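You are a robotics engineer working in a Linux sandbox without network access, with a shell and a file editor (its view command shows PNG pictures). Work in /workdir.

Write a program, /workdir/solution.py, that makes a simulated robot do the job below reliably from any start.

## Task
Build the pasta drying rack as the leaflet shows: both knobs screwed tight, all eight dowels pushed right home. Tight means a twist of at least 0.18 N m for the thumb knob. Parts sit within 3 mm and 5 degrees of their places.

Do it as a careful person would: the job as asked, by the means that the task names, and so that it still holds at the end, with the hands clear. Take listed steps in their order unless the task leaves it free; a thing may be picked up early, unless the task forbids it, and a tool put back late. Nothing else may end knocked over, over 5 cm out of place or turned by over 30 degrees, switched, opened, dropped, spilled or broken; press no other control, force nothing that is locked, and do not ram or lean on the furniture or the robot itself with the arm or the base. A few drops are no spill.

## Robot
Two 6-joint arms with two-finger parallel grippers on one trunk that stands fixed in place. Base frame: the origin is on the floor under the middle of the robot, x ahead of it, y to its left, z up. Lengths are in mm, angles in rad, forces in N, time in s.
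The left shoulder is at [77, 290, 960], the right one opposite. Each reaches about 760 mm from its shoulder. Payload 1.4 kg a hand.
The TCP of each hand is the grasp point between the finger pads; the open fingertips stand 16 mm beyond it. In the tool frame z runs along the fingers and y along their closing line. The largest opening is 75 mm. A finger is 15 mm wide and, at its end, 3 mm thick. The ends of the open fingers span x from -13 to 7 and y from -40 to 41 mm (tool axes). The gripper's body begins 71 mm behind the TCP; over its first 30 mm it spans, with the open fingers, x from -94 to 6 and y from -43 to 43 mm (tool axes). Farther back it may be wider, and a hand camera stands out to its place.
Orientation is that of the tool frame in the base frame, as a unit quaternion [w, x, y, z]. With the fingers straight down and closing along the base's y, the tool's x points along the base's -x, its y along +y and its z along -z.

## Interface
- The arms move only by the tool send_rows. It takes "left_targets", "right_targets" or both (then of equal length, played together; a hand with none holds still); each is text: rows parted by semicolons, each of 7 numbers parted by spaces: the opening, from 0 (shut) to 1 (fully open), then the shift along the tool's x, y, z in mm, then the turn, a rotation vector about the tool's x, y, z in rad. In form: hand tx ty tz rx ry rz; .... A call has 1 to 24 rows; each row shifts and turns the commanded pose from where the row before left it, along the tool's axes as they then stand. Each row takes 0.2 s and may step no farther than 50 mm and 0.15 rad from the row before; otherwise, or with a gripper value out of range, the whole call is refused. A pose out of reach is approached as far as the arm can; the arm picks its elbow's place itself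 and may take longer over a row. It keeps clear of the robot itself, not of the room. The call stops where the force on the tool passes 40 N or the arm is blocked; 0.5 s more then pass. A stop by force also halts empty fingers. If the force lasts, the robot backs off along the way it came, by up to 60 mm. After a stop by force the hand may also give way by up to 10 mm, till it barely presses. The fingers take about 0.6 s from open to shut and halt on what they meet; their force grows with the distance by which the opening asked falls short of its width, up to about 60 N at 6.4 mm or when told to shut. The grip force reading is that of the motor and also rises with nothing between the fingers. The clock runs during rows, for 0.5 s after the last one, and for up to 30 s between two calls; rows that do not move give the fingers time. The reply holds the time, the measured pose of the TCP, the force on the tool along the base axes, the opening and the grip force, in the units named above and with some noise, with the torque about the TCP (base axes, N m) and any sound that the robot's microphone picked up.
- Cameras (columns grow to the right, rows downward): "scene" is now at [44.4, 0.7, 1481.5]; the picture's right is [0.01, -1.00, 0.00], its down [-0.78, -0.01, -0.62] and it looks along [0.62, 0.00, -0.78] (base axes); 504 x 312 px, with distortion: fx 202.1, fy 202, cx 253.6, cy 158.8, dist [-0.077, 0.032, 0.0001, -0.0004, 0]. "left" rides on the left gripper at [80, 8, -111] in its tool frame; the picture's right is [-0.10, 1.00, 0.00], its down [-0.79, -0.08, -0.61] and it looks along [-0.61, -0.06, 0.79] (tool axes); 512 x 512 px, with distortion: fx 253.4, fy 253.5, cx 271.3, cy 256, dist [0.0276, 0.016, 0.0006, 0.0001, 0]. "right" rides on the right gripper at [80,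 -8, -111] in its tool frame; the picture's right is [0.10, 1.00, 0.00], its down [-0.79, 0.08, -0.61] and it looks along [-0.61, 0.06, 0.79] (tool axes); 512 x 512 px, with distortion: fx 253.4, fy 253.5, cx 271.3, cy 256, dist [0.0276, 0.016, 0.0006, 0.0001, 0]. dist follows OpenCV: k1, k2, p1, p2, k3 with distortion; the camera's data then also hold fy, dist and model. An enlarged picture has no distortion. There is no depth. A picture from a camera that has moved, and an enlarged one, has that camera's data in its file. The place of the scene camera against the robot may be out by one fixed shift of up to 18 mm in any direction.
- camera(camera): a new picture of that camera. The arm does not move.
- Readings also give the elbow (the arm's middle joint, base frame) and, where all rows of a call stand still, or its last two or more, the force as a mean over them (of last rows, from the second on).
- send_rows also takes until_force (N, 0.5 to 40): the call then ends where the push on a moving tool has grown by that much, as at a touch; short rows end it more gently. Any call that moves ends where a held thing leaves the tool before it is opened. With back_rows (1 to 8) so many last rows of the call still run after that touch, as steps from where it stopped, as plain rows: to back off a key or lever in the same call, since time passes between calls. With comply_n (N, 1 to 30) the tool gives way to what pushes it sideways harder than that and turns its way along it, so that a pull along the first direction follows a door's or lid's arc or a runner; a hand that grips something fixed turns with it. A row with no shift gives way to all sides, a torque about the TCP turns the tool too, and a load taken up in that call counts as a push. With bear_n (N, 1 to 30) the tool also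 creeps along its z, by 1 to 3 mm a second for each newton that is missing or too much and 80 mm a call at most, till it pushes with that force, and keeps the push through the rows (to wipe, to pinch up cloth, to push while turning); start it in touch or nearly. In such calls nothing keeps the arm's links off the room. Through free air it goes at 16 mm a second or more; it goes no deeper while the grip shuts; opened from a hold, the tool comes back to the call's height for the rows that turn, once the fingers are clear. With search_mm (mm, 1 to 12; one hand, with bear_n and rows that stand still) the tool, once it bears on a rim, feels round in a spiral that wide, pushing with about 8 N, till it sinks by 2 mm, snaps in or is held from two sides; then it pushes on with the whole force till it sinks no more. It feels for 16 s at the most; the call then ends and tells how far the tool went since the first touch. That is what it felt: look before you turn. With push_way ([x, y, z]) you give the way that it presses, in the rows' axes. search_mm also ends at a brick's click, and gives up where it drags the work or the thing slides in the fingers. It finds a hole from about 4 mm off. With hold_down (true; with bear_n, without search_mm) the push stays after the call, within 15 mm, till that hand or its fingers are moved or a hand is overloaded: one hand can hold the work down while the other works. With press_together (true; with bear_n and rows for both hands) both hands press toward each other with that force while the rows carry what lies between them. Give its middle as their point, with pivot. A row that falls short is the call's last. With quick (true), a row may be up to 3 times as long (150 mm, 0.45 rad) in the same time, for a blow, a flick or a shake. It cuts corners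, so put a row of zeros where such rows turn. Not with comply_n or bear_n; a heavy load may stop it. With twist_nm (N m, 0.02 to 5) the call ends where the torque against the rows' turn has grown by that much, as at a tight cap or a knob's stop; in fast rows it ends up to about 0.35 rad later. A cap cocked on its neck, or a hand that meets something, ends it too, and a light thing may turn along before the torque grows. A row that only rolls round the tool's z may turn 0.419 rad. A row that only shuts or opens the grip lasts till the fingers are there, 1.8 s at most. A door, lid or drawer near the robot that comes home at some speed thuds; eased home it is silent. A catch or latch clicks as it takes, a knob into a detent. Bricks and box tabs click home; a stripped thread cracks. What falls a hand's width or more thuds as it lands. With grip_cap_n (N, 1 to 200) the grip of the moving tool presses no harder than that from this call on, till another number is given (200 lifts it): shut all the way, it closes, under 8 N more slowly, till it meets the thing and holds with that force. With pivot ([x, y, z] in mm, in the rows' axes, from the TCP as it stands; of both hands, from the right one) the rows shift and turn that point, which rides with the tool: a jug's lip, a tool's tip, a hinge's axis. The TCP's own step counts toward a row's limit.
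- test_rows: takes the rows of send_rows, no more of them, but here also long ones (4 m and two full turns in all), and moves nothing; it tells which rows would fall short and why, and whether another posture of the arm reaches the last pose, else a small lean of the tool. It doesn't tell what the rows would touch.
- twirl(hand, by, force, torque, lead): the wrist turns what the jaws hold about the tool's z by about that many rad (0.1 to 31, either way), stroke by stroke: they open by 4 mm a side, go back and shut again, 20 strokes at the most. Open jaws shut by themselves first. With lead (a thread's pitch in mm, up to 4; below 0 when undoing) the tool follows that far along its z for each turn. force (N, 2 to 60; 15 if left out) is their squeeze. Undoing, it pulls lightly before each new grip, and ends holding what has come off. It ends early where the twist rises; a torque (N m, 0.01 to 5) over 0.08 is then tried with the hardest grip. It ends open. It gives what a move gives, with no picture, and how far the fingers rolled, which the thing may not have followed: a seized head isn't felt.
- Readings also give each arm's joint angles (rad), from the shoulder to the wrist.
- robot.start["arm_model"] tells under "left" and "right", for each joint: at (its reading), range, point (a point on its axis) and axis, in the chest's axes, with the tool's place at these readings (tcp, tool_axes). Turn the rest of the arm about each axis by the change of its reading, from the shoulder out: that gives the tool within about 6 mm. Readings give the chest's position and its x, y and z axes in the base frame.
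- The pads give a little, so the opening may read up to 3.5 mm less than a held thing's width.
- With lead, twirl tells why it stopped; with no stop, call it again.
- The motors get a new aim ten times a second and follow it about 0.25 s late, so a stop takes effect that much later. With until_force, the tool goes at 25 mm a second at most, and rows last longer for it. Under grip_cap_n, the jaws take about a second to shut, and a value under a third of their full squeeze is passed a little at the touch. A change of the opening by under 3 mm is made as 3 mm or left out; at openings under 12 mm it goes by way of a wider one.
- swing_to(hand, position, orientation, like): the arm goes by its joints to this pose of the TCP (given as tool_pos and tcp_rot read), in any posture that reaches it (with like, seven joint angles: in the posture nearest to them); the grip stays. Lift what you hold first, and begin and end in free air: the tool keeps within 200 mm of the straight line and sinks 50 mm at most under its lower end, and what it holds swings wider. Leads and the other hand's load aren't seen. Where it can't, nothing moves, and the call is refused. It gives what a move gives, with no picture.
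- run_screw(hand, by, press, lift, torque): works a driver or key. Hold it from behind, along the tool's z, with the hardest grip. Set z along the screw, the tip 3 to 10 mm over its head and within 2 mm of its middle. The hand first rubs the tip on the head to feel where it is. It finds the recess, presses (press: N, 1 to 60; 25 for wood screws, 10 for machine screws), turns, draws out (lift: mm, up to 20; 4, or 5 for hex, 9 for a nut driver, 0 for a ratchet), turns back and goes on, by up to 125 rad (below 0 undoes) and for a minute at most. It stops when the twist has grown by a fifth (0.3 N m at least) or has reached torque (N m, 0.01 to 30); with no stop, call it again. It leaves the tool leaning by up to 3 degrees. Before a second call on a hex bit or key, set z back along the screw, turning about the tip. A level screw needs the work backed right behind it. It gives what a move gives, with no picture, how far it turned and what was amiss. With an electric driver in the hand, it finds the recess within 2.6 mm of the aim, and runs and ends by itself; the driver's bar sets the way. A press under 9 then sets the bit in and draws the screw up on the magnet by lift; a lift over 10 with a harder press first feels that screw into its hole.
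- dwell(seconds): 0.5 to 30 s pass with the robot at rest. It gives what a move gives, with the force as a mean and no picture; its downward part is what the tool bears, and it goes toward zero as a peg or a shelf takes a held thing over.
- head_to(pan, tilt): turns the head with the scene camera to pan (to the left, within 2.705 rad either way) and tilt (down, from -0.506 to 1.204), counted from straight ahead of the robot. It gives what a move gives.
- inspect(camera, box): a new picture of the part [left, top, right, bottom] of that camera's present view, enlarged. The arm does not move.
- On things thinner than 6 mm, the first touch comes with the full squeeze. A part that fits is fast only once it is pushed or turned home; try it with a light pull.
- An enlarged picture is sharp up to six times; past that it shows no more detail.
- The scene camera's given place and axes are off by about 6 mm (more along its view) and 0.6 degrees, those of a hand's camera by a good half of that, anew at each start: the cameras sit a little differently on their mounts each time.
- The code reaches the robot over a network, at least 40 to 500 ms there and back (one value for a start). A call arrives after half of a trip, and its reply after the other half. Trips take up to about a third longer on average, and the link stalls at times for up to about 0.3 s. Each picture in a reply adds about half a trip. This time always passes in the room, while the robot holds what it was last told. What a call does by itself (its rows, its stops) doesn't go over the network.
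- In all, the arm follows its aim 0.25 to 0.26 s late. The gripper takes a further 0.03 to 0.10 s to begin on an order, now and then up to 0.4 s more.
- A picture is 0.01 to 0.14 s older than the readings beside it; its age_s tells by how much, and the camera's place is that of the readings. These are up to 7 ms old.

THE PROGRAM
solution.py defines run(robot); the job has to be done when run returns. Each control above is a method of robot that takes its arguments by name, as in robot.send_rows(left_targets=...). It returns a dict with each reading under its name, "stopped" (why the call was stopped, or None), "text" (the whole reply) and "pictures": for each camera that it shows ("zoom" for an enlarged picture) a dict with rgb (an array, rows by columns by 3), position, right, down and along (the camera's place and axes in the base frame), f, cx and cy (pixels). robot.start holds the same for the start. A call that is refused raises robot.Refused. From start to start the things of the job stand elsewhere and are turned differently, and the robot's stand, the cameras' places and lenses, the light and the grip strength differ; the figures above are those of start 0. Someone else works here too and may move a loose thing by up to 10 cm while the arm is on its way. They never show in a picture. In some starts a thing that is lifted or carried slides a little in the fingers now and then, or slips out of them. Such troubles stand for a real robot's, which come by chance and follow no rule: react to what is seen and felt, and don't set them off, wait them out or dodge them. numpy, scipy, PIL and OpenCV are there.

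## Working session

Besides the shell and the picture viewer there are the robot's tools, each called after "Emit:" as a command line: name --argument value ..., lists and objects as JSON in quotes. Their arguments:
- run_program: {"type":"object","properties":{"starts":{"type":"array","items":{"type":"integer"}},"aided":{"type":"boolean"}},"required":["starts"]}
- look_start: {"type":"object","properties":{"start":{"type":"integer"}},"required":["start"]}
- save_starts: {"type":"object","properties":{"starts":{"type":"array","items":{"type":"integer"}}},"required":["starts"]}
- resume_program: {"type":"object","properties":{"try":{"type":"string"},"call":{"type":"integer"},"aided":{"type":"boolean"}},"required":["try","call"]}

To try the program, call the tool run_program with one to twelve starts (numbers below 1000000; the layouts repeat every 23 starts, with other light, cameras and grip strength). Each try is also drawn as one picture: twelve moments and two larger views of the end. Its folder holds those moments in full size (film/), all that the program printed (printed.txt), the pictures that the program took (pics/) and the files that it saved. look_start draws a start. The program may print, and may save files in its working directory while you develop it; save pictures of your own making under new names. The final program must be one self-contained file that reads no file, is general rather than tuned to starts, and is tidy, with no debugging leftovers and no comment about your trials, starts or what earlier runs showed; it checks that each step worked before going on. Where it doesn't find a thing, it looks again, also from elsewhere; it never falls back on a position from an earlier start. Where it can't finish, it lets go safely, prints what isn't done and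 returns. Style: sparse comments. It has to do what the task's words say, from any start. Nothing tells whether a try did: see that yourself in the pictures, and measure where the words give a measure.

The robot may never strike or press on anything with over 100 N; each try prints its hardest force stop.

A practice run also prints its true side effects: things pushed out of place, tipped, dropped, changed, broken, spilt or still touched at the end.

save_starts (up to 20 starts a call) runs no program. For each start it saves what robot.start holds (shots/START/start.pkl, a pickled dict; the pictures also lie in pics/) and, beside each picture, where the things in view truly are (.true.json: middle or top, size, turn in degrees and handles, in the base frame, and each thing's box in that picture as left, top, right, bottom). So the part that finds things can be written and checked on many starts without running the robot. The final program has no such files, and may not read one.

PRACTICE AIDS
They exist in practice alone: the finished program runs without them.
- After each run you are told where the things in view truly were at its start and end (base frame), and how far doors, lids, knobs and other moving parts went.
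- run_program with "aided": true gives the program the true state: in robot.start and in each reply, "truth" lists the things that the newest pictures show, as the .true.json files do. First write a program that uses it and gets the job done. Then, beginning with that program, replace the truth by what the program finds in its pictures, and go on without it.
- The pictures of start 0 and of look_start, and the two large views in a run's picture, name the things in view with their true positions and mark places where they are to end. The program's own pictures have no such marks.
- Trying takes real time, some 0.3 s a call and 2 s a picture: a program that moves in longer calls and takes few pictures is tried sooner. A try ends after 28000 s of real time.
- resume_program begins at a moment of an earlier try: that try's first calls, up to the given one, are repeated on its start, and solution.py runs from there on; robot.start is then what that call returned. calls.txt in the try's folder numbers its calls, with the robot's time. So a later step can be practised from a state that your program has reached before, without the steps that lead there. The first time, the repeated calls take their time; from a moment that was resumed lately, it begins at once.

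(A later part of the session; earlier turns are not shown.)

```bash
cd /workdir/runs/057_start246; sed -n 107,292p log.txt | cut -c1-190 | grep -v "^  fit" | head -120
```

```text
STEP set_post [] call 78 t 84 real 210
   plan right post [ 638.26 -224.01  753.53] [ -3.   0. 142.] [ 0.82  0.   -0.57] 4
   look dist 43.3 aside [-5.   3.7 -0. ] doubt 0.34 in hand [115.6  -0.4  84. ] [   0.4 -125.1   -0.5]
   look dist 43.2 aside [-5.1  3.8  0. ] doubt 0.18 in hand [115.4  -0.5  84.3] [   0.4 -125.2   -0.5]
  [97] F0 out 38.0 dist 38.3 aside [-2.3  3.   0. ] ang [ 0.1 -0.   0.3] trim [0. 0. 0.] [0. 0. 0.] F [ 0.6  0.5 -1.2] w 23.2
  [98] F0 out 36.0 dist 37.3 aside [-1.2  1.1  0. ] ang [-0.1 -0.1  0.2] trim [-0.8  1.   0. ] [ 0.  -0.   0.1] F [-0.8 -4.1 -0.5] w 23.2
  [99] F0 out 34.0 dist 36.2 aside [-0.4  0.4  0. ] ang [ 0.  -0.1  0.1] trim [-1.2  1.4  0. ] [ 0.  -0.   0.2] F [ 0.2 -2.8 -0.4] w 23.2
  [100] F0 out 32.0 dist 34.6 aside [ 0.4 -0.8 -0. ] ang [-0.1 -0.1  0. ] trim [-1.3  1.6  0. ] [ 0.  -0.1  0.2] F [ 0.4 -0.6  1. ] w 23.2
  [101] F0 out 30.0 dist 31.3 aside [ 0.4 -0.6 -0. ] ang [-0.2  0.2 -0. ] trim [-1.2  1.3  0. ] [-0.  -0.1  0.2] F [-1.  -2.5 -1.8] w 23.2
  [102] F0 out 28.0 dist 30.3 aside [-0.2 -0.9 -0. ] ang [-0.2  0.2 -0. ] trim [-1.   1.1  0. ] [-0.1 -0.   0.2] F [ 0.7 -0.2  0.6] w 23.2
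  [103] F0 out 26.0 dist 27.6 aside [-0.7 -1.1 -0. ] ang [-0.3  0.2 -0.1] trim [-1.1  0.8  0. ] [-0.2  0.   0.2] F [-0.8 -0.2  0.3] w 23.2
  [104] F0 out 24.0 dist 26.9 aside [0.4 0.2 0. ] ang [ 0.   0.1 -0. ] trim [-1.4  0.4 -0. ] [-0.3  0.1  0.2] F [-0.5 -1.3 -0.4] w 23.2
   look dist 27.0 aside [ 0.6 -0.3  0. ] doubt 0.15 in hand [115.3  -0.5  84.3] [   0.2 -125.2   -0.4]
  [109] F0 out 22.8 dist 26.0 aside [ 0.6 -0.3  0. ] ang [ 0.  -0.  -0.3] trim [-1.2  0.3 -0. ] [-0.3  0.1  0.1] F [-0.1 -1.2  1. ] w 23.2
  [110] F0 out 21.6 dist 25.2 aside [-0.6 -0.7 -0. ] ang [-0.   0.1 -0.2] trim [-1.1  0.3 -0. ] [-0.3  0.1  0.1] F [-0.7  0.   1.1] w 23.2
  [111] F0 out 20.4 dist 21.1 aside [0.8 0.6 0. ] ang [ 0.3 -0.1 -0. ] trim [-1.3  0.1 -0. ] [-0.3  0.1  0. ] F [-3.6 -6.7 -1.3] w 23.2
  [112] F0 out 19.2 dist 19.8 aside [1.7 1.3 0. ] ang [ 0.4 -0.3  0.1] trim [-1.1  0.2 -0. ] [-0.2  0.1  0. ] F [-1.2 -1.3 -0.3] w 23.2
  [113] F0 out 17.2 dist 18.0 aside [0.7 0.6 0. ] ang [ 0.4 -0.2  0. ] trim [-1.1  0.2 -0. ] [-0.2  0.1  0. ] F [-1.2 -2.8  0.7] w 23.2
  [114] F0 out 15.2 dist 16.4 aside [ 0.2 -0.3 -0. ] ang [ 0.3 -0.2 -0.1] trim [-1.1  0.2 -0. ] [-0.2  0.1  0. ] F [-0.7 -0.2 -0.1] w 23.2
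  [115] F0 out 13.2 dist 15.1 aside [-0.6 -0.1 -0. ] ang [ 0.4 -0.1  0.1] trim [-1.1  0.2 -0. ] [-0.2  0.1  0. ] F [-0.4 -0.2  0.8] w 23.2
  [116] F0 out 11.2 dist 13.1 aside [ 0.2 -0.2 -0. ] ang [ 0.2 -0.1  0. ] trim [-1.1  0.2 -0. ] [-0.2  0.1  0. ] F [0.5 0.5 0.5] w 23.2
  [117] F0 out 9.2 dist 11.7 aside [-0.3  0.1 -0. ] ang [ 0.2 -0.1 -0.1] trim [-1.1  0.2 -0. ] [-0.2  0.1  0. ] F [2.2 0.8 1.7] w 23.2
  [118] F0 out 10.2 dist 11.9 aside [-0.  -0.2 -0. ] ang [ 0.2 -0.1 -0.1] trim [-0.8  0.1 -0. ] [-0.2  0.1  0. ] F [ 1.  -0.5 -0.2] w 23.2
   look dist 11.6 aside [0.3 0.1 0. ] doubt 0.14 in hand [115.3  -0.4  84.5] [   0.1 -125.2   -0.4]
  [123] F0 out 7.2 dist 10.3 aside [0.1 0.  0. ] ang [ 0.2 -0.  -0.1] trim [-0.8  0.1 -0. ] [-0.2  0.1  0. ] F [ 0.5  0.7 -1.1] w 23.2
  [124] F0 out 4.2 dist 7.7 aside [-0.5  0.1 -0. ] ang [ 0.1  0.1 -0. ] trim [-0.8  0.1 -0. ] [-0.2  0.1  0. ] F [ 0.7  1.  -0.1] w 23.2
  [125] F0 out 1.2 dist 4.2 aside [0.1 0.2 0. ] ang [0.3 0.  0.1] trim [-0.8  0.1 -0. ] [-0.2  0.1  0. ] F [0.8 0.1 1.1] w 23.2
  [126] F0 out -1.8 dist 0.6 aside [-0.5  0.3 -0. ] ang [ 0.4 -0.1  0.1] trim [-0.8  0.1 -0. ] [-0.2  0.1  0. ] F [0.8 0.1 2.9] w 23.2
  [127] F0 out -4.8 dist -0.0 aside [-0.8  0.  -0. ] ang [0.3 0.1 0. ] trim [-0.8  0.1 -0. ] [-0.2  0.1  0. ] F [-0.2  0.9  2.4] w 23.2
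  [128] TEXT right lag [-11.1  -5.3 -19.3] [-2.4  3.3  0.8] q [0.81 0.4  1.9  0.   2.2  0.49] ["right joints allow a turn about the tool's z of: [1.571, -2.618]"]
  [128] F3.5 out -2.0 dist -0.8 aside [-1.1 -0.3 -0. ] ang [0.1 0.1 0. ] trim [-0.8  0.1 -0. ] [-0.2  0.1  0. ] F [-2.8 -2.8  3.7] w 23.2
  [129] F0 out -2.3 dist 0.4 aside [-1.9  0.2 -0. ] ang [0.1 0.4 0.1] trim [-0.8  0.1 -0. ] [-0.2  0.1  0. ] F [2.8 4.1 0.5] w 23.2
   look dist 0.1 aside [-0.3 -0.4 -0. ] doubt 0.14 in hand [115.6  -0.4  84.2] [   0.2 -125.1   -0.4]
  [138] TEXT right lag [-13.9  -1.   -9.7] [-1.5  3.   2. ] q [ 0.87  0.31  2.01 -0.02  2.26  0.56] ["right joints allow a turn about the tool's z of: [1.396, -2.618]"]
  [140] TEXT right lag [-15.1  -2.1 -10.9] [-1.8  3.2  2.2] q [ 0.92  0.26  2.07 -0.01  2.29  0.6 ] ["right joints allow a turn about the tool's z of: [1.396, -2.793]"]
   look dist 8.8 aside [-1.6 -0.1  0. ] doubt 2.03 in hand [110.3   0.   91.6] [   0.3 -128.7   -0.2]
  [144] F3.5 out 6.8 dist 0.1 aside [ 0.2  1.2 -0. ] ang [0.  0.2 0.2] trim [0. 0. 0.] [0. 0. 0.] F [-0.8 -0.8 -1.3] w 23.2
  [145] F0 out -1.4 dist 0.6 aside [-0.4  3.   0. ] ang [0.3 0.1 0.2] trim [0. 0. 0.] [0. 0. 0.] F [-1.1  0.1 -1. ] w 23.2
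   look dist -0.1 aside [-0.4 -0.2  0. ] doubt 0.93 in hand [111.1   0.1  91.4] [   0.3 -128.6   -0.2]
STEP confirm [] call 150 t 170 real 313
   standing out post 0.28 0.76
STEP set_post [] call 152 t 170 real 316
   plan right post [ 639.11 -143.81  753.17] [ -3.   0. 142.] [ 0.82  0.   -0.57] 1
   look dist 47.3 aside [-0.9  3.3  0. ] doubt 1.19 in hand [114.6  -1.   85.3] [  -0.5 -125.2   -0.3]
   look dist 47.4 aside [-1.   2.8  0. ] doubt 1.07 in hand [114.7  -1.   85.3] [  -0.4 -125.2   -0.4]
   look dist 47.6 aside [-1.4  1.6  0. ] doubt 0.72 in hand [114.7  -0.9  85.4] [  -0.4 -125.2   -0.4]
  [174] F0 out 38.0 dist 43.3 aside [-1.3 -0.2  0. ] ang [-0.1  0.3 -0.1] trim [0. 0. 0.] [0. 0. 0.] F [0.8 0.2 1.2] w 23.2
  [175] F0 out 36.0 dist 40.0 aside [-0.1 -0.2 -0. ] ang [ 0.   0.1 -0.1] trim [-0.5 -0.1  0. ] [-0.   0.1 -0. ] F [1.8 0.9 0.7] w 23.2
  [176] F0 out 34.0 dist 37.8 aside [ 0.1 -0.3 -0. ] ang [ 0.   0.1 -0.2] trim [-0.5 -0.1  0. ] [-0.   0.1 -0.1] F [ 0.  -0.1  0.1] w 23.2
  [177] F0 out 32.0 dist 32.2 aside [ 2.1  0.1 -0. ] ang [ 0.2 -0.4  0. ] trim [-0.4 -0.2  0. ] [-0.   0.1 -0.1] F [-11.   -7.8  -3.2] w 23.2
  [178] F0 out 30.0 dist 31.5 aside [1.3 1.1 0. ] ang [ 0.2 -0.4  0.1] trim [ 0.3 -0.2 -0. ] [ 0.1  0.  -0.1] F [-2.6 -2.4 -0.6] w 23.2
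  [179] F0 out 28.0 dist 28.4 aside [-0.4 -1.  -0. ] ang [-0.2  0.1 -0. ] trim [ 0.7  0.2 -0. ] [ 0.1 -0.1 -0.1] F [2.  2.  0.3] w 23.2
  [180] F0 out 26.0 dist 28.5 aside [-0.8 -0.9 -0. ] ang [-0.1  0.1  0.1] trim [ 0.6 -0.2 -0. ] [ 0.1 -0.1 -0.1] F [ 1.5  1.  -1.8] w 23.2
  [181] F0 out 24.0 dist 27.1 aside [-1.6 -0.9 -0. ] ang [-0.2  0.3  0.1] trim [ 0.3 -0.5 -0. ] [ 0.  -0.1 -0. ] F [ 2.1  1.2 -0.3] w 23.2
  [182] F0 out 22.0 dist 21.9 aside [ 1.  -0.5 -0. ] ang [-0.1 -0.1  0. ] trim [-0.3 -0.8 -0. ] [-0.1  0.   0. ] F [5.  3.9 0.9] w 23.2
   look dist 21.3 aside [ 1.9 -0.  -0. ] doubt 0.36 in hand [114.6  -0.8  85.1] [  -0.4 -125.1   -0.3]
  [187] F0 out 20.8 dist 18.6 aside [ 2.3  1.1 -0. ] ang [ 0.1 -0.4  0. ] trim [ 0.1 -0.8 -0. ] [-0.1 -0.  -0. ] F [-5.5 -3.5 -1.6] w 23.2
  [188] F0 out 18.8 dist 19.4 aside [ 0.8  0.1 -0. ] ang [-0.1 -0.1 -0.1] trim [ 0.1 -0.8 -0. ] [-0.1 -0.  -0. ] F [4.8 3.1 0.3] w 23.2
  [189] F0 out 16.8 dist 17.7 aside [0.8 0.6 0. ] ang [-0.  -0.   0.1] trim [ 0.1 -0.8 -0. ] [-0.1 -0.  -0. ] F [0.7 1.9 0.4] w 23.2
  [190] F0 out 14.8 dist 17.1 aside [ 0.8  0.  -0. ] ang [-0.1 -0.1  0. ] trim [ 0.1 -0.8 -0. ] [-0.1 -0.  -0. ] F [-1.4 -0.5 -1.4] w 23.2
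  [191] F0 out 12.8 dist 16.4 aside [ 0.1 -0.9 -0. ] ang [-0.2  0.  -0.1] trim [ 0.1 -0.8 -0. ] [-0.1 -0.  -0. ] F [1.3 0.5 0. ] w 23.2
  [192] F0 out 10.8 dist 15.5 aside [-0.3 -0.1  0. ] ang [-0.1  0.1 -0.1] trim [ 0.1 -0.8 -0. ] [-0.1 -0.  -0. ] F [1.3 0.6 0.4] w 23.2
  [193] F0 out 8.8 dist 14.6 aside [-0.4  0.4  0. ] ang [-0.1  0.1 -0.1] trim [ 0.1 -0.8 -0. ] [-0.1 -0.  -0. ] F [-0.2  0.2  0.3] w 23.2
  [194] F0 out 6.8 dist 11.6 aside [0.2 0.3 0. ] ang [ 0.  0. -0.] trim [ 0.1 -0.8 -0. ] [-0.1 -0.  -0. ] F [0.7 0.3 0.4] w 23.2
  [195] F0 out 10.1 dist 11.6 aside [0.1 0.2 0. ] ang [ 0.  0. -0.] trim [-0.  -1.1 -0. ] [-0.1 -0.  -0. ] F [1.5 1.8 0.1] w 23.2
   look dist 11.3 aside [ 0.1 -0.2 -0. ] doubt 0.30 in hand [114.7  -0.7  85.2] [  -0.4 -125.1   -0.3]
  [200] F0 out 7.1 dist 8.6 aside [-0.4 -0.2 -0. ] ang [-0.1  0.1 -0.1] trim [-0.  -1.1 -0. ] [-0.1 -0.  -0. ] F [-1.8 -0.6  0.5] w 23.2
  [201] F0 out 4.1 dist 7.2 aside [-0.7  0.8  0. ] ang [-0.2  0.1  0.1] trim [-0.  -1.1 -0. ] [-0.1 -0.  -0. ] F [ 1.3  0.3 -0.1] w 23.2
  [202] F0 out 1.1 dist 5.2 aside [-0.4 -0.9 -0. ] ang [-0.2  0.3 -0.2] trim [-0.  -1.1 -0. ] [-0.1 -0.  -0. ] F [6.2 3.2 0.3] w 23.2
  [203] F0 out -1.9 dist 2.7 aside [-0.6  0.3  0. ] ang [-0.2  0.3 -0.1] trim [-0.  -1.1 -0. ] [-0.1 -0.  -0. ] F [ 0.7  0.5 -0.2] w 23.2
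  [204] F0 out -4.9 dist -0.1 aside [-0.8  0.6  0. ] ang [-0.2  0.3 -0. ] trim [-0.  -1.1 -0. ] [-0.1 -0.  -0. ] F [-1.6  0.3  1. ] w 23.2
  [205] TEXT right lag [-11.   -5.4 -27.1] [-2.4  4.2  0.3] q [0.58 0.84 1.2  0.17 2.04 0.33] ["right joints allow a turn about the tool's z of: [1.745, -1.222]"]
  [205] F3.5 out -2.1 dist -0.5 aside [-0.4 -0.3 -0. ] ang [-0.2  0.2 -0.2] trim [-0.  -1.1 -0. ] [-0.1 -0.  -0. ] F [2.9 1.6 3.1] w 23.2
  [206] F0 out -2.0 dist 1.7 aside [-0.3  0.7  0. ] ang [-0.2  0.1 -0.2] trim [-0.  -1.1 -0. ] [-0.1 -0.  -0. ] F [-5.3 -3.3 -3. ] w 23.2
   look dist 1.7 aside [-0.  -0.4 -0. ] doubt 0.27 in hand [114.8  -0.6  85.3] [  -0.4 -125.1   -0.2]
  [211] TEXT right lag [-10.5  -5.9 -25.8] [-2.6  3.9  0.2] q [0.58 0.84 1.19 0.18 2.04 0.34] ["right joints allow a turn about the tool's z of: [1.745, -1.222]"]
  [211] F3.5 out -1.4 dist -1.0 aside [ 0.5 -1.1 -0. ] ang [-0.4 -0.1 -0.3] trim [ 0.  -0.4 -0. ] [-0.1 -0.  -0. ] F [-2.2 -1.3  1.3] w 23.2
  [212] TEXT right lag [-11.3  -6.6 -25.5] [-2.4  3.8  0.4] q [0.59 0.85 1.18 0.19 2.05 0.34] ["right joints allow a turn about the tool's z of: [1.745, -1.222]"]
  [213] TEXT right lag [-11.1  -6.8 -27.4] [-2.4  3.8  0.4] q [0.59 0.85 1.18 0.19 2.05 0.34] ["right joints allow a turn about the tool's z of: [1.745, -1.222]"]
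  [213] F3.5 out -3.3 dist -1.3 aside [ 0.4 -1.2 -0. ] ang [-0.1 -0.3 -0.1] trim [ 0.  -0.4 -0. ] [-0.1 -0.  -0. ] F [1.4 0.  4. ] w 23.2
  [214] F0 out -2.8 dist 0.1 aside [-0.9  0.5  0. ] ang [-0.   0.3 -0. ] trim [ 0.  -0.4 -0. ] [-0.1 -0.  -0. ] F [-4.4 -2.5 -0.9] w 23.2
   look dist 0.9 aside [-0.1 -0.4 -0. ] doubt 0.31 in hand [114.2  -0.5  84.7] [  -0.4 -125.    -0.1]
STEP confirm [] call 220 t 246 real 415
   standing out post 0.22 1.0
STEP set_beam [] call 223 t 246 real 424
```

View /workdir/runs/057_start246/film.png

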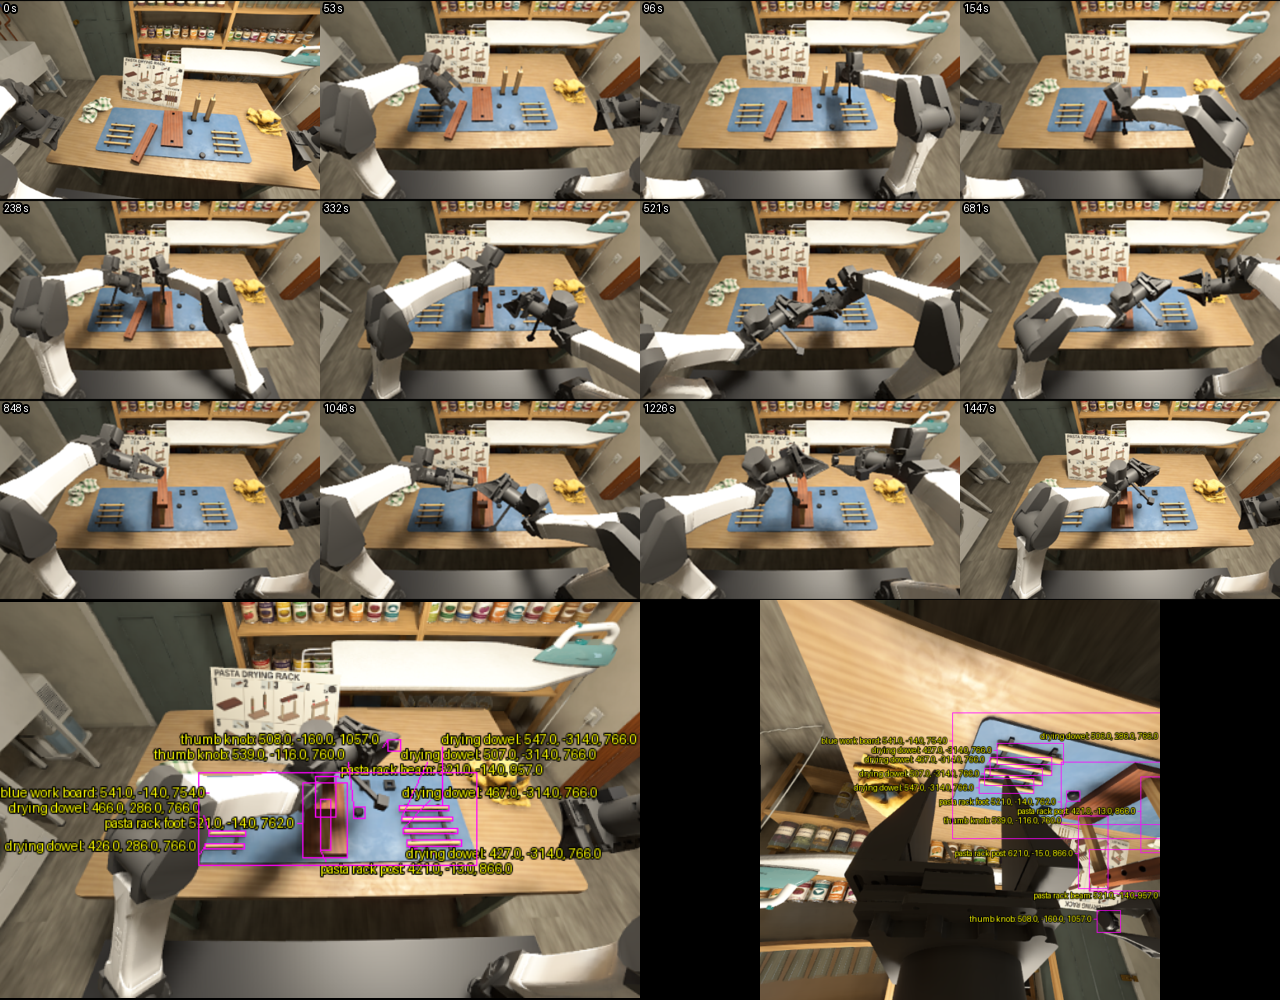

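```bash
cd /workdir/runs/057_start247; sed -n 302,440p log.txt | cut -c1-200
```

```text
STEP set_beam [] call 236 t 307 real 448
   plan left beam [566.09 232.38 767.84] [-5.  0.  6.] [ 0.62  0.   -0.79] 0
  fit197 [239] l1+s4 t=313 (2.2s) s=1.4 bo:0.90/45 fo:0.95/86 be:0.18/215 po:0.20/11 po:1.00/69 do:1.00/5 do:1.00/15
  fit198 [239] l1+s4 t=313 (1.5s) s=2.3 bo:0.97/45 fo:0.95/86 be:0.69/180 po:0.23/11 po:1.00/69 do:1.00/5 do:1.00/15
  fit199 [239] l1+s4 t=313 (1.1s) s=2.8 bo:0.98/45 fo:0.95/86 be:0.69/180 po:0.25/11 po:1.00/69 do:1.00/5 do:1.00/15
   plan left beam [565.55 246.63 768.2 ] [-5.  0.  6.] [ 0.62  0.   -0.79] 0
  fit200 [242] l1+s4 t=317 (1.1s) s=1.4 bo:0.98/49 fo:0.91/69 be:0.60/213 po:0.31/11 po:0.96/40 do:0.94/18 do:1.00/6 do:1.00/27
  fit201 [242] l1+s4 t=317 (0.7s) s=1.4 bo:0.98/49 fo:0.91/69 be:0.63/206 po:0.35/11 po:0.96/40 do:0.94/18 do:1.00/6 do:1.00/27
  fit202 [242] l1+s4 t=317 (1.0s) s=1.5 bo:0.98/49 fo:0.91/69 be:0.63/205 po:0.35/11 po:0.96/40 do:0.95/18 do:1.00/6 do:1.00/27
  fit203 [254] s3+l1+r2 t=342 (0.6s) s=1.8 fo:1.00/32 po:0.81/70 po:0.95/85
  fit204 [254] s3+l1+r2 t=342 (0.7s) s=1.3 fo:1.00/32 po:0.81/69 po:0.95/85
  fit205 [254] s3+l1+r2 t=342 (0.7s) s=1.5 fo:1.00/32 po:0.85/69 po:0.96/85
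  fit206 [254] s3+l1+r2 t=342 (0.5s) s=1.9 be:0.62/386
  fit207 [254] s3+l1+r2 t=342 (0.6s) s=1.6 be:0.62/387
  fit208 [254] s3+l1+r2 t=342 (0.6s) s=1.5 be:0.60/389
   look dist 69.5 aside [-3.9 -0.8 -0. ] doubt 0.40 in hand [ 0.1 -0.1  8. ] [   0.2 -142.    -0.1]
  fit209 [260] s3+l1+l1+r3+l3+r3 t=342 (0.3s) s=0.6 fo:0.97/33 po:0.89/85 po:0.95/102
  fit210 [260] s3+l1+l1+r3+l3+r3 t=342 (0.4s) s=0.6 fo:0.97/33 po:0.87/85 po:0.96/102
  fit211 [260] s3+l1+l1+r3+l3+r3 t=342 (0.4s) s=0.6 fo:0.97/33 po:0.88/85 po:0.96/102
  fit212 [260] s3+l1+l1+r3+l3+r3 t=342 (1.1s) s=1.2 be:0.65/684
  fit213 [260] s3+l1+l1+r3+l3+r3 t=342 (0.9s) s=0.7 be:0.64/684
   look dist 69.5 aside [-3.9 -0.9 -0. ] doubt 0.35 in hand [ 0.3 -0.1  8. ] [   0.2 -142.    -0.2]
  fit214 [267] s3+l1+l1+r3+l3+r4 t=353 (0.7s) s=2.1 fo:0.97/33 po:0.80/95 po:0.93/100
  fit215 [267] s3+l1+l1+r3+l3+r4 t=353 (1.1s) s=1.5 fo:0.97/33 po:0.83/95 po:0.95/99
  fit216 [267] s3+l1+l1+r3+l3+r4 t=353 (0.8s) s=1.4 fo:0.92/33 po:0.84/95 po:0.95/99
  fit217 [267] s3+l1+l1+r3+l3+r4 t=353 (0.8s) s=2.1 be:0.65/714
  fit218 [267] s3+l1+l1+r3+l3+r4 t=353 (0.6s) s=1.4 be:0.64/720
   look dist 69.6 aside [-4.4 -0.4 -0. ] doubt 0.33 in hand [ 0.1 -0.1  8.1] [   0.2 -142.    -0.3]
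  [268] F0 out 56.0 dist 60.4 aside [-1.4  0.4 -0. ] ang [0.2 0.7 0. ] trim [0. 0. 0.] [0. 0. 0.] F [ 4.9 -2.7  1.1] w 43.8
  [269] F0 out 54.0 dist 57.7 aside [-1.7 -0.  -0. ] ang [0.  0.6 0.1] trim [-0.5  0.1 -0. ] [0.1 0.2 0. ] F [-7.7  4.9 -7. ] w 43.8
  [270] F0 out 52.0 dist 56.7 aside [-2.  -0.1 -0. ] ang [ 0.2  0.6 -0. ] trim [-1.1  0.1 -0. ] [0.1 0.4 0. ] F [ 1.9 -0.9  0.4] w 43.8
  [271] F0 out 50.0 dist 54.3 aside [-1.2 -0.4  0. ] ang [-0.1  0.1  0. ] trim [-1.8  0.1 -0. ] [0.2 0.7 0. ] F [-4.3  2.6 -4.6] w 43.8
  [272] F0 out 48.0 dist 53.7 aside [-1.  -0.1 -0. ] ang [-0.   0.2 -0.1] trim [-2.2 -0.1 -0. ] [0.1 0.7 0. ] F [-0.3  0.1 -1.1] w 43.8
  [273] F0 out 46.0 dist 51.2 aside [-0.5 -0.1  0. ] ang [-0.1 -0.1 -0.1] trim [-2.6 -0.1 -0. ] [ 0.1  0.8 -0. ] F [ 0.9 -0.3 -0.4] w 43.8
  [274] F0 out 44.0 dist 49.4 aside [-0.4  0.4 -0. ] ang [-0.1 -0.1 -0.1] trim [-2.8 -0.1 -0. ] [ 0.1  0.8 -0.1] F [ 1.4 -0.2  0.7] w 43.8
  [275] F0 out 42.0 dist 44.3 aside [-0.2  0.5 -0. ] ang [-0.2 -0.2 -0.1] trim [-2.9  0.  -0. ] [ 0.1  0.7 -0.1] F [ 9.3 -5.   2.3] w 43.8
  fit219 [281] s3+l1+l1+r3+l4+r5 t=368 (0.4s) s=0.9 fo:0.98/38 po:0.90/106 po:0.88/105
  fit220 [281] s3+l1+l1+r3+l4+r5 t=368 (0.4s) s=0.7 fo:0.98/38 po:0.90/106 po:0.88/105
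  fit221 [281] s3+l1+l1+r3+l4+r5 t=368 (0.5s) s=0.6 fo:0.98/38 po:0.89/106 po:0.88/105
  fit222 [281] s3+l1+l1+r3+l4+r5 t=368 (1.3s) s=1.5 be:0.64/770
  fit223 [281] s3+l1+l1+r3+l4+r5 t=368 (1.3s) s=1.3 be:0.64/772
   look dist 41.9 aside [-0.7  0.1 -0. ] doubt 0.37 in hand [ 0.1 -0.1  8.2] [   0.2 -142.    -0.4]
  [282] F0 out 40.8 dist 41.6 aside [-0.5 -0.4  0. ] ang [-0.2 -0.1 -0.3] trim [-3.1  0.  -0. ] [ 0.   0.7 -0.1] F [ 2.2 -0.7 -0.5] w 43.8
  [283] F0 out 39.6 dist 41.1 aside [-0.4  0.   0. ] ang [-0.2 -0.2 -0.3] trim [-3.2 -0.1 -0. ] [-0.   0.6 -0.2] F [ 2.6 -1.  -0.4] w 43.8
  [284] F0 out 38.4 dist 39.2 aside [-0.3 -0.4  0. ] ang [-0.1 -0.  -0.1] trim [-3.3 -0.1 -0. ] [-0.   0.6 -0.3] F [ 7.  -4.3  2.9] w 43.8
  [285] F0 out 37.2 dist 36.6 aside [ 0.   0.1 -0. ] ang [-0.1 -0.1 -0.1] trim [-3.3 -0.1 -0. ] [-0.1  0.6 -0.3] F [ 2.3 -2.2 -0.7] w 43.8
  [286] F0 out 35.2 dist 36.4 aside [-0.5  0.6 -0. ] ang [ 0.   0.1 -0.1] trim [-3.3 -0.1 -0. ] [-0.1  0.6 -0.3] F [ 1.5 -0.7  2. ] w 43.8
  [287] F0 out 33.2 dist 36.9 aside [-0.9  0.7 -0. ] ang [ 0.2  0.2 -0.1] trim [-3.3 -0.1 -0. ] [-0.1  0.6 -0.3] F [ 3.3 -2.8  0.8] w 43.8
  [288] F0 out 31.2 dist 37.3 aside [-1.5  1.1 -0. ] ang [ 0.3  0.4 -0.1] trim [-3.3 -0.1 -0. ] [-0.1  0.6 -0.3] F [ 4.5 -2.8  3.6] w 43.8
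  [289] F0 out 29.2 dist 37.6 aside [-0.9  0.7 -0. ] ang [ 0.5  0.7 -0. ] trim [-3.3 -0.1 -0. ] [-0.1  0.6 -0.3] F [ 4.3 -4.2  3.2] w 43.8
  [290] F0.5 out 35.1 dist 36.6 aside [ 2.  -0.8  0. ] ang [ 0.3 -0.  -0.1] trim [-3.9  0.3 -0. ] [-0.1  0.6 -0.3] F [-4.8  2.6 -3.6] w 43.8
  [291] F0.5 out 34.1 dist 36.5 aside [ 1.3 -0.  -0. ] ang [ 0.4 -0.   0. ] trim [-2.7 -0.2 -0. ] [-0.1  0.6 -0.3] F [-4.3  2.8 -3.9] w 43.8
  [292] F0.5 out 34.0 dist 36.5 aside [ 0.7 -0.4  0. ] ang [ 0.3 -0.  -0.1] trim [-1.8 -0.2 -0. ] [-0.1  0.6 -0.3] F [-1.4 -0.2 -1.2] w 43.8
  [293] F0.5 out 34.0 dist 36.3 aside [ 0.8  0.1 -0. ] ang [0.4 0.  0. ] trim [-1.4 -0.5 -0. ] [-0.1  0.6 -0.3] F [-3.6  0.7 -2.6] w 43.8
  [294] F0.5 out 33.8 dist 36.6 aside [-0.3  1.2 -0. ] ang [0.4 0.1 0. ] trim [-1.  -0.5 -0. ] [-0.1  0.6 -0.3] F [-3.5  2.6 -2.5] w 43.8
  [295] F0.5 out 34.1 dist 36.7 aside [-0.4  1.  -0. ] ang [0.4 0.1 0. ] trim [-1.1  0.2 -0. ] [-0.1  0.6 -0.3] F [-0.1 -0.9 -1.8] w 43.8
  [296] F0.5 out 34.2 dist 36.7 aside [-0.7  0.5 -0. ] ang [ 0.4 -0.1  0. ] trim [-1.4  0.8 -0. ] [-0.1  0.6 -0.3] F [ 0.3 -1.1 -0.6] w 43.8
  [297] F0 out 35.2 dist 37.0 aside [-1.   0.5 -0. ] ang [ 0.3  0.1 -0.1] trim [-2.7 -0.6  0. ] [-0.1  0.6 -0.3] F [-2.2  0.9 -3.6] w 43.8
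  fit224 [303] s3+l1+l1+r4+l4+r6 t=391 (1.2s) s=1.8 fo:1.00/39 po:0.93/108 po:0.90/109
  fit225 [303] s3+l1+l1+r4+l4+r6 t=391 (0.8s) s=0.9 fo:1.00/39 po:0.94/108 po:0.91/109
  fit226 [303] s3+l1+l1+r4+l4+r6 t=391 (0.5s) s=0.9 fo:1.00/39 po:0.94/108 po:0.91/109
  fit227 [303] s3+l1+l1+r4+l4+r6 t=391 (0.5s) s=1.5 be:0.62/778
  fit228 [303] s3+l1+l1+r4+l4+r6 t=391 (0.8s) s=1.2 be:0.63/774
   look dist 36.6 aside [-0.7  1.3 -0. ] doubt 0.38 in hand [ 0.5 -0.   7.8] [   0.1 -142.    -0.4]
  [304] F0 out 40.4 dist 42.7 aside [-0.   1.3 -0. ] ang [ 0.5  0.2 -0.1] trim [-2.7 -0.6  0. ] [-0.1  0.6 -0.3] F [-2.5  1.7 -2.7] w 43.8
  [305] F0 out 51.0 dist 55.9 aside [ 0.7  0.7 -0. ] ang [ 0.5  0.5 -0.1] trim [-3.3 -0.1 -0. ] [-0.1  0.6 -0.3] F [ 3.2 -2.5  0.5] w 43.8
  [306] F0 out 49.0 dist 55.7 aside [ 0.7  0.8 -0. ] ang [0.6 0.4 0.1] trim [-3.1  0.1 -0. ] [ 0.1  0.8 -0.3] F [-1.   0.  -0.9] w 43.8
  [307] F0 out 47.0 dist 50.8 aside [ 0.8  0.2 -0. ] ang [-0.  -0.3 -0.1] trim [-2.8  0.4 -0. ] [ 0.3  0.9 -0.3] F [-8.3  6.2 -5.9] w 43.8
  [308] F0 out 45.0 dist 51.1 aside [ 0.4  1.  -0. ] ang [ 0.  -0.2 -0. ] trim [-2.6  0.5 -0. ] [ 0.3  0.8 -0.3] F [ 2.1 -0.1  1.7] w 43.8
  [309] F0 out 43.0 dist 46.3 aside [-0.7  0.4 -0. ] ang [ 0.  -0.   0.1] trim [-2.4  0.9 -0. ] [ 0.3  0.8 -0.3] F [ 2.2 -2.1  1.3] w 43.8
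  [310] F0 out 41.0 dist 42.8 aside [-0.9  0.4 -0. ] ang [-0.1 -0.1  0. ] trim [-2.7  1.  -0. ] [ 0.3  0.8 -0.3] F [ 1.8 -1.7 -0.7] w 43.8
  [311] F0 out 39.8 dist 40.9 aside [ 0.2  0.6 -0. ] ang [-0.1 -0.3  0.1] trim [-2.9  1.1 -0. ] [ 0.3  0.7 -0.3] F [ 6.9 -6.3  2. ] w 43.8
  [312] F0 out 38.6 dist 38.5 aside [-0.   0.4 -0. ] ang [-0.2 -0.3  0.1] trim [-2.8  1.2 -0. ] [ 0.3  0.7 -0.3] F [ 2.8 -3.1 -0.7] w 43.8
  [313] F0 out 37.4 dist 36.9 aside [-0.3  0.2 -0. ] ang [-0.2 -0.3  0.1] trim [-2.8  1.3 -0. ] [ 0.2  0.6 -0.3] F [ 1.8 -2.5 -0.2] w 43.8
  [314] F0 out 35.4 dist 35.9 aside [-0.8  0.8 -0. ] ang [-0.1 -0.2  0.1] trim [-2.8  1.3 -0. ] [ 0.2  0.6 -0.3] F [-0.9  0.  -1.5] w 43.8
  [315] F0 out 33.4 dist 36.4 aside [-1.2  0.6 -0. ] ang [ 0.  -0.1  0.1] trim [-2.8  1.3 -0. ] [ 0.2  0.6 -0.3] F [ 4.3 -3.3  1.1] w 43.8
  [316] F0 out 31.4 dist 36.7 aside [-1.4  0.6  0. ] ang [0.1 0.2 0.1] trim [-2.8  1.3 -0. ] [ 0.2  0.6 -0.3] F [ 6.7 -5.1  3.8] w 43.8
  [317] F0 out 29.4 dist 37.2 aside [-2.   1.4 -0. ] ang [0.2 0.4 0.1] trim [-2.8  1.3 -0. ] [ 0.2  0.6 -0.3] F [ 4.8 -1.9  2.6] w 43.8
  [318] F0.5 out 34.7 dist 36.7 aside [ 0.2  0.1 -0. ] ang [0.3 0.2 0.3] trim [-4.   2.2 -0. ] [ 0.2  0.6 -0.3] F [ 3.2 -1.9 -0.1] w 43.8
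  [319] F0.5 out 34.2 dist 36.7 aside [ 0.3  0.  -0. ] ang [0.3 0.2 0.1] trim [-3.9  2.3 -0. ] [ 0.2  0.6 -0.3] F [ 2.9 -1.9  0.7] w 43.8
  [320] F0.5 out 34.2 dist 36.6 aside [ 0.3 -0.1 -0. ] ang [0.3 0.2 0.1] trim [-3.7  2.3 -0. ] [ 0.2  0.6 -0.3] F [ 1.7 -2.7  0.6] w 43.8
  [321] F0.5 out 34.1 dist 36.6 aside [ 0.5  0.2 -0. ] ang [0.3 0.2 0.3] trim [-3.5  2.2 -0. ] [ 0.2  0.6 -0.3] F [ 1.4 -0.8  0.5] w 43.8
  [322] F0.5 out 34.1 dist 36.6 aside [ 0.5  0.2 -0. ] ang [0.3 0.2 0.3] trim [-3.2  2.4 -0. ] [ 0.2  0.6 -0.3] F [ 2.4 -1.  -0.5] w 43.8
  [323] F0.5 out 34.1 dist 36.6 aside [ 0.2 -0.4  0. ] ang [0.3 0.2 0.3] trim [-2.8  2.5 -0. ] [ 0.2  0.6 -0.3] F [ 0.9 -1.3 -0.5] w 43.8
  [324] F0.5 out 34.1 dist 36.6 aside [ 0.2 -0.4  0. ] ang [0.3 0.2 0.3] trim [-2.7  2.3 -0. ] [ 0.2  0.6 -0.3] F [ 1.3 -1.8 -1. ] w 43.8
  [325] F0 out 35.1 dist 37.2 aside [ 0.8 -0.4  0. ] ang [0.1 0.1 0.2] trim [-3.   1.7 -0. ] [ 0.2  0.6 -0.3] F [-4.9  2.5 -4.9] w 43.8
  fit229 [331] s3+l1+l1+r4+l4+r6 t=421 (0.3s) s=1.2 fo:0.98/39 po:0.89/108 po:0.90/107
  fit230 [331] s3+l1+l1+r4+l4+r6 t=421 (0.3s) s=1.0 fo:0.98/40 po:0.92/108 po:0.91/107
  fit231 [331] s3+l1+l1+r4+l4+r6 t=421 (0.4s) s=0.9 fo:0.98/39 po:0.90/108 po:0.91/107
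  fit232 [331] s3+l1+l1+r4+l4+r6 t=421 (0.5s) s=2.2 be:0.63/779
  fit233 [331] s3+l1+l1+r4+l4+r6 t=421 (0.6s) s=1.4 be:0.61/786
   look dist 37.5 aside [-0.1  0.4 -0. ] doubt 0.37 in hand [ 0.3 -0.1  8. ] [   0.1 -142.    -0.4]
  [332] F0 out 41.5 dist 41.7 aside [ 1.2 -0.5  0. ] ang [ 0.1 -0.1  0.3] trim [-3.   1.7 -0. ] [ 0.2  0.6 -0.3] F [-1.6  1.7 -5.1] w 43.8
  [333] F0 out 51.0 dist 53.6 aside [ 1.4 -1.   0. ] ang [0.  0.3 0.3] trim [-2.8  1.3 -0. ] [ 0.2  0.6 -0.3] F [ 2.3 -1.1 -1.8] w 43.8
  [334] F0 out 49.0 dist 53.7 aside [ 1.1 -0.6  0. ] ang [0.1 0.3 0.2] trim [-2.3  1.  -0. ] [ 0.3  0.7 -0.2] F [-2.6  1.8 -3.6] w 43.8
  [335] F0 out 47.0 dist 52.0 aside [-0.6 -0.8  0. ] ang [0.1 0.2 0.1] trim [-1.9  0.8 -0. ] [ 0.3  0.8 -0.1] F [-8.4  5.9 -6.9] w 43.8
  [336] F0 out 45.0 dist 51.0 aside [-0.9 -0.3  0. ] ang [0.2 0.4 0.2] trim [-2.1  0.5 -0. ] [ 0.3  0.8 -0. ] F [ 1.  -0.7  0.3] w 43.8
  [337] F0 out 43.0 dist 47.8 aside [-0.  -0.9  0. ] ang [ 0.1 -0.1 -0.1] trim [-2.4  0.4 -0. ] [0.4 1.  0. ] F [-8.8  6.4 -5.5] w 43.8
  [338] F0 out 41.0 dist 47.7 aside [ 0.3 -0.3  0. ] ang [ 0.2  0.  -0.2] trim [-2.4  0.  -0. ] [ 0.4  0.9 -0. ] F [ 2.  -2.   2.2] w 43.8
  [339] F0 out 39.0 dist 45.1 aside [ 0.1 -0.3  0. ] ang [ 0.  -0.1 -0.2] trim [-2.3 -0.1 -0. ] [ 0.5  0.9 -0.1] F [-0.3 -0.6 -1. ] w 43.8
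  [340] F0 out 37.0 dist 41.2 aside [ 1.  -0.7  0. ] ang [-0.1 -0.4 -0.2] trim [-2.3 -0.2 -0. ] [ 0.5  0.9 -0.1] F [ 1.5 -0.5 -0.9] w 43.8
  [341] F0 out 35.8 dist 40.7 aside [-0.  0. -0.] ang [ 0.  -0.1 -0.2] trim [-2.1 -0.3 -0. ] [ 0.4  0.8 -0.2] F [ 4.7 -4.3  2.1] w 43.8
  [342] F0 out 34.6 dist 37.8 aside [-0.7 -0.1  0. ] ang [ 0.   0.  -0.2] trim [-2.1 -0.3 -0. ] [ 0.4  0.8 -0.2] F [ 8.2 -5.1  2.4] w 43.8
  [343] F0 out 32.6 dist 36.5 aside [-1.5  0.2  0. ] ang [ 0.   0.  -0.2] trim [-2.1 -0.3 -0. ] [ 0.4  0.8 -0.2] F [ 0.2 -1.1 -0.6] w 43.8
  [344] F0 out 30.6 dist 37.4 aside [-1.9 -0.1  0. ] ang [ 0.2  0.4 -0.1] trim [-2.1 -0.3 -0. ] [ 0.4  0.8 -0.2] F [ 8.6 -6.6  4.4] w 43.8
  [345] F0.5 out 34.9 dist 36.9 aside [-0.6 -0.   0. ] ang [0.1 0.1 0. ] trim [-3.3 -0.4  0. ] [ 0.4  0.8 -0.2] F [ 0.   0.4 -1.1] w 43.8
  [346] F0.5 out 34.4 dist 36.6 aside [-0.3  0.4 -0. ] ang [0. 0. 0.] trim [-3.6 -0.4  0. ] [ 0.4  0.8 -0.2] F [-1.   0.8 -2.4] w 43.8
  [347] F0.5 out 34.1 dist 36.7 aside [ 0.   0.9 -0. ] ang [0. 0. 0.] trim [-3.8 -0.2  0. ] [ 0.4  0.8 -0.2] F [-0.2  0.5 -1.8] w 43.8
  [348] F0.5 out 34.2 dist 36.3 aside [-0.1  0.6 -0. ] ang [0.  0.  0.3] trim [-3.8  0.4 -0. ] [ 0.4  0.8 -0.2] F [-5.5  3.2 -4.1] w 43.8
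  [349] F0.5 out 33.8 dist 36.3 aside [-0.   0.4 -0. ] ang [0.  0.2 0.1] trim [-3.8  0.7 -0. ] [ 0.4  0.8 -0.2] F [-5.4  3.4 -2.8] w 43.8
  [350] F0.5 out 33.8 dist 36.6 aside [ 0.1  0.1 -0. ] ang [0.1 0.2 0.1] trim [-3.8  0.9 -0. ] [ 0.4  0.8 -0.2] F [ 1.2 -0.4 -0.5] w 43.8
  [351] F0.5 out 34.1 dist 36.8 aside [ 0.5  0.6 -0. ] ang [0.  0.2 0.2] trim [-3.8  1.  -0. ] [ 0.4  0.8 -0.2] F [ 2.1 -1.1  0.3] w 43.8
  [352] F0 out 35.3 dist 39.6 aside [-0.1  0.7 -0. ] ang [0.  0.1 0.1] trim [-2.6 -0.9  0. ] [ 0.4  0.8 -0.2] F [-7.4  5.4 -6. ] w 43.8
  fit234 [358] s3+l1+l1+r4+l4+r5 t=450 (1.1s) s=0.8 fo:0.98/39 po:0.93/108 po:0.93/105
  fit235 [358] s3+l1+l1+r4+l4+r5 t=450 (1.4s) s=0.7 fo:1.00/39 po:0.93/109 po:0.93/105
  fit236 [358] s3+l1+l1+r4+l4+r5 t=450 (1.1s) s=0.6 fo:1.00/39 po:0.93/109 po:0.93/105
  fit237 [358] s3+l1+l1+r4+l4+r5 t=450 (1.7s) s=1.4 be:0.63/779
  fit238 [358] s3+l1+l1+r4+l4+r5 t=450 (1.6s) s=0.6 be:0.63/780
   look dist 39.6 aside [-0.4  0.6 -0. ] doubt 0.37 in hand [ 0.3 -0.1  8.2] [   0.1 -142.    -0.4]
  [359] F0 out 43.6 dist 47.4 aside [ 0.5  2.2 -0. ] ang [0.1 0.3 0.2] trim [-2.6 -0.9  0. ] [ 0.4  0.8 -0.2] F [-4.2  4.4 -4.5] w 43.8
  [360] F0 out 51.0 dist 53.5 aside [-0.2  1.9 -0. ] ang [0.1 0.2 0.2] trim [-2.1 -0.3 -0. ] [ 0.4  0.8 -0.2] F [-2.4  1.4 -3.1] w 43.8
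  [361] F0 out 49.0 dist 53.4 aside [-0.   1.8 -0. ] ang [0.1 0.1 0.1] trim [-2.2  0.3 -0. ] [ 0.5  0.9 -0.2] F [ 0.5 -0.8 -0.4] w 43.8
  [362] F0 out 47.0 dist 48.7 aside [ 0.4  0.6 -0. ] ang [-0.1 -0.   0.2] trim [-2.2  1.  -0. ] [ 0.5  0.9 -0.1] F [ 3.3 -3.2  1. ] w 43.8
  [363] F0 out 45.0 dist 48.6 aside [ 0.6  1.2 -0. ] ang [-0.2 -0.3  0. ] trim [-2.1  1.2 -0. ] [ 0.5  0.9 -0.1] F [-7.8  4.7 -6.4] w 43.8
  [364] F0 out 43.0 dist 48.4 aside [ 0.2  0.8 -0. ] ang [-0.3 -0.1  0. ] trim [-1.9  1.6 -0. ] [ 0.4  0.8 -0. ] F [ 0.8  0.2 -0.1] w 43.8
  [365] F0 out 41.0 dist 42.8 aside [-0.   0.6 -0. ] ang [-0. -0.  0.] trim [-1.8  1.9 -0. ] [ 0.3  0.8 -0. ] F [ 5.7 -3.6  0.7] w 43.8
  [366] F0 out 39.8 dist 41.6 aside [-0.5  0.5 -0. ] ang [-0.  -0.  -0.1] trim [-1.8  2.  -0. ] [ 0.3  0.8 -0. ] F [-3.2  1.6 -2.5] w 43.8
  [367] F0 out 38.6 dist 40.2 aside [-0.7  0.6 -0. ] ang [-0. -0.  0.] trim [-1.9  2.1 -0. ] [ 0.3  0.8 -0. ] F [ 2.8 -2.7 -0.4] w 43.8
  [368] F0 out 37.4 dist 37.4 aside [-0.6  0.   0. ] ang [-0.  -0.1  0. ] trim [-2.1  2.2 -0. ] [ 0.3  0.8 -0. ] F [ 2.  -2.2  0.7] w 43.8
  [369] F0 out 35.4 dist 36.4 aside [-0.4 -0.7  0. ] ang [-0.   0.1  0. ] trim [-2.1  2.2 -0. ] [ 0.3  0.8 -0. ] F [-0.4 -1.5  0.2] w 43.8
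  [370] F0 out 33.4 dist 36.8 aside [-0.6 -0.2  0. ] ang [-0.   0.1  0. ] trim [-2.1  2.2 -0. ] [ 0.3  0.8 -0. ] F [ 3.1 -2.5  0.9] w 43.8
  [371] F0 out 31.4 dist 37.6 aside [-1.9 -0.1  0. ] ang [0.2 0.6 0.1] trim [-2.1  2.2 -0. ] [ 0.3  0.8 -0. ] F [ 4.  -3.7  3.2] w 43.8
  [372] F0 out 29.4 dist 37.9 aside [-2.4  0.4  0. ] ang [0.4 0.7 0.2] trim [-2.1  2.2 -0. ] [ 0.3  0.8 -0. ] F [ 3.3 -3.2  3. ] w 43.8
  [373] F0.5 out 35.4 dist 36.6 aside [ 1.1 -1.6  0. ] ang [-0.1 -0.   0.1] trim [-3.5  2.5 -0. ] [ 0.3  0.8 -0. ] F [-2.1  0.5 -3. ] w 43.8
  [374] F0.5 out 34.1 dist 36.3 aside [ 1.1 -1.4  0. ] ang [-0.1 -0.   0.1] trim [-2.8  1.5 -0. ] [ 0.3  0.8 -0. ] F [-2.7  1.5 -3.3] w 43.8
  [375] F0.5 out 33.8 dist 36.4 aside [ 0.1 -0.7  0. ] ang [-0.1 -0.   0.1] trim [-2.1  0.7 -0. ] [ 0.3  0.8 -0. ] F [-2.8  0.2 -2.2] w 43.8
  [376] F0.5 out 33.9 dist 36.1 aside [ 0.3 -0.4  0. ] ang [-0.1 -0.   0.1] trim [-2.1  0.3 -0. ] [ 0.3  0.8 -0. ] F [-1.   0.4  0.7] w 43.8
  [377] F0.5 out 33.6 dist 36.2 aside [ 0.1 -1.   0. ] ang [-0.1 -0.1  0.1] trim [-1.9  0.  -0. ] [ 0.3  0.8 -0. ] F [-1.8  1.3 -2.6] w 43.8
  [378] F0.5 out 33.7 dist 36.7 aside [ 0.2 -0.  -0. ] ang [-0.1 -0.1  0.2] trim [-1.8 -0.6  0. ] [ 0.3  0.8 -0. ] F [-4.3  2.7 -5.3] w 43.8
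```

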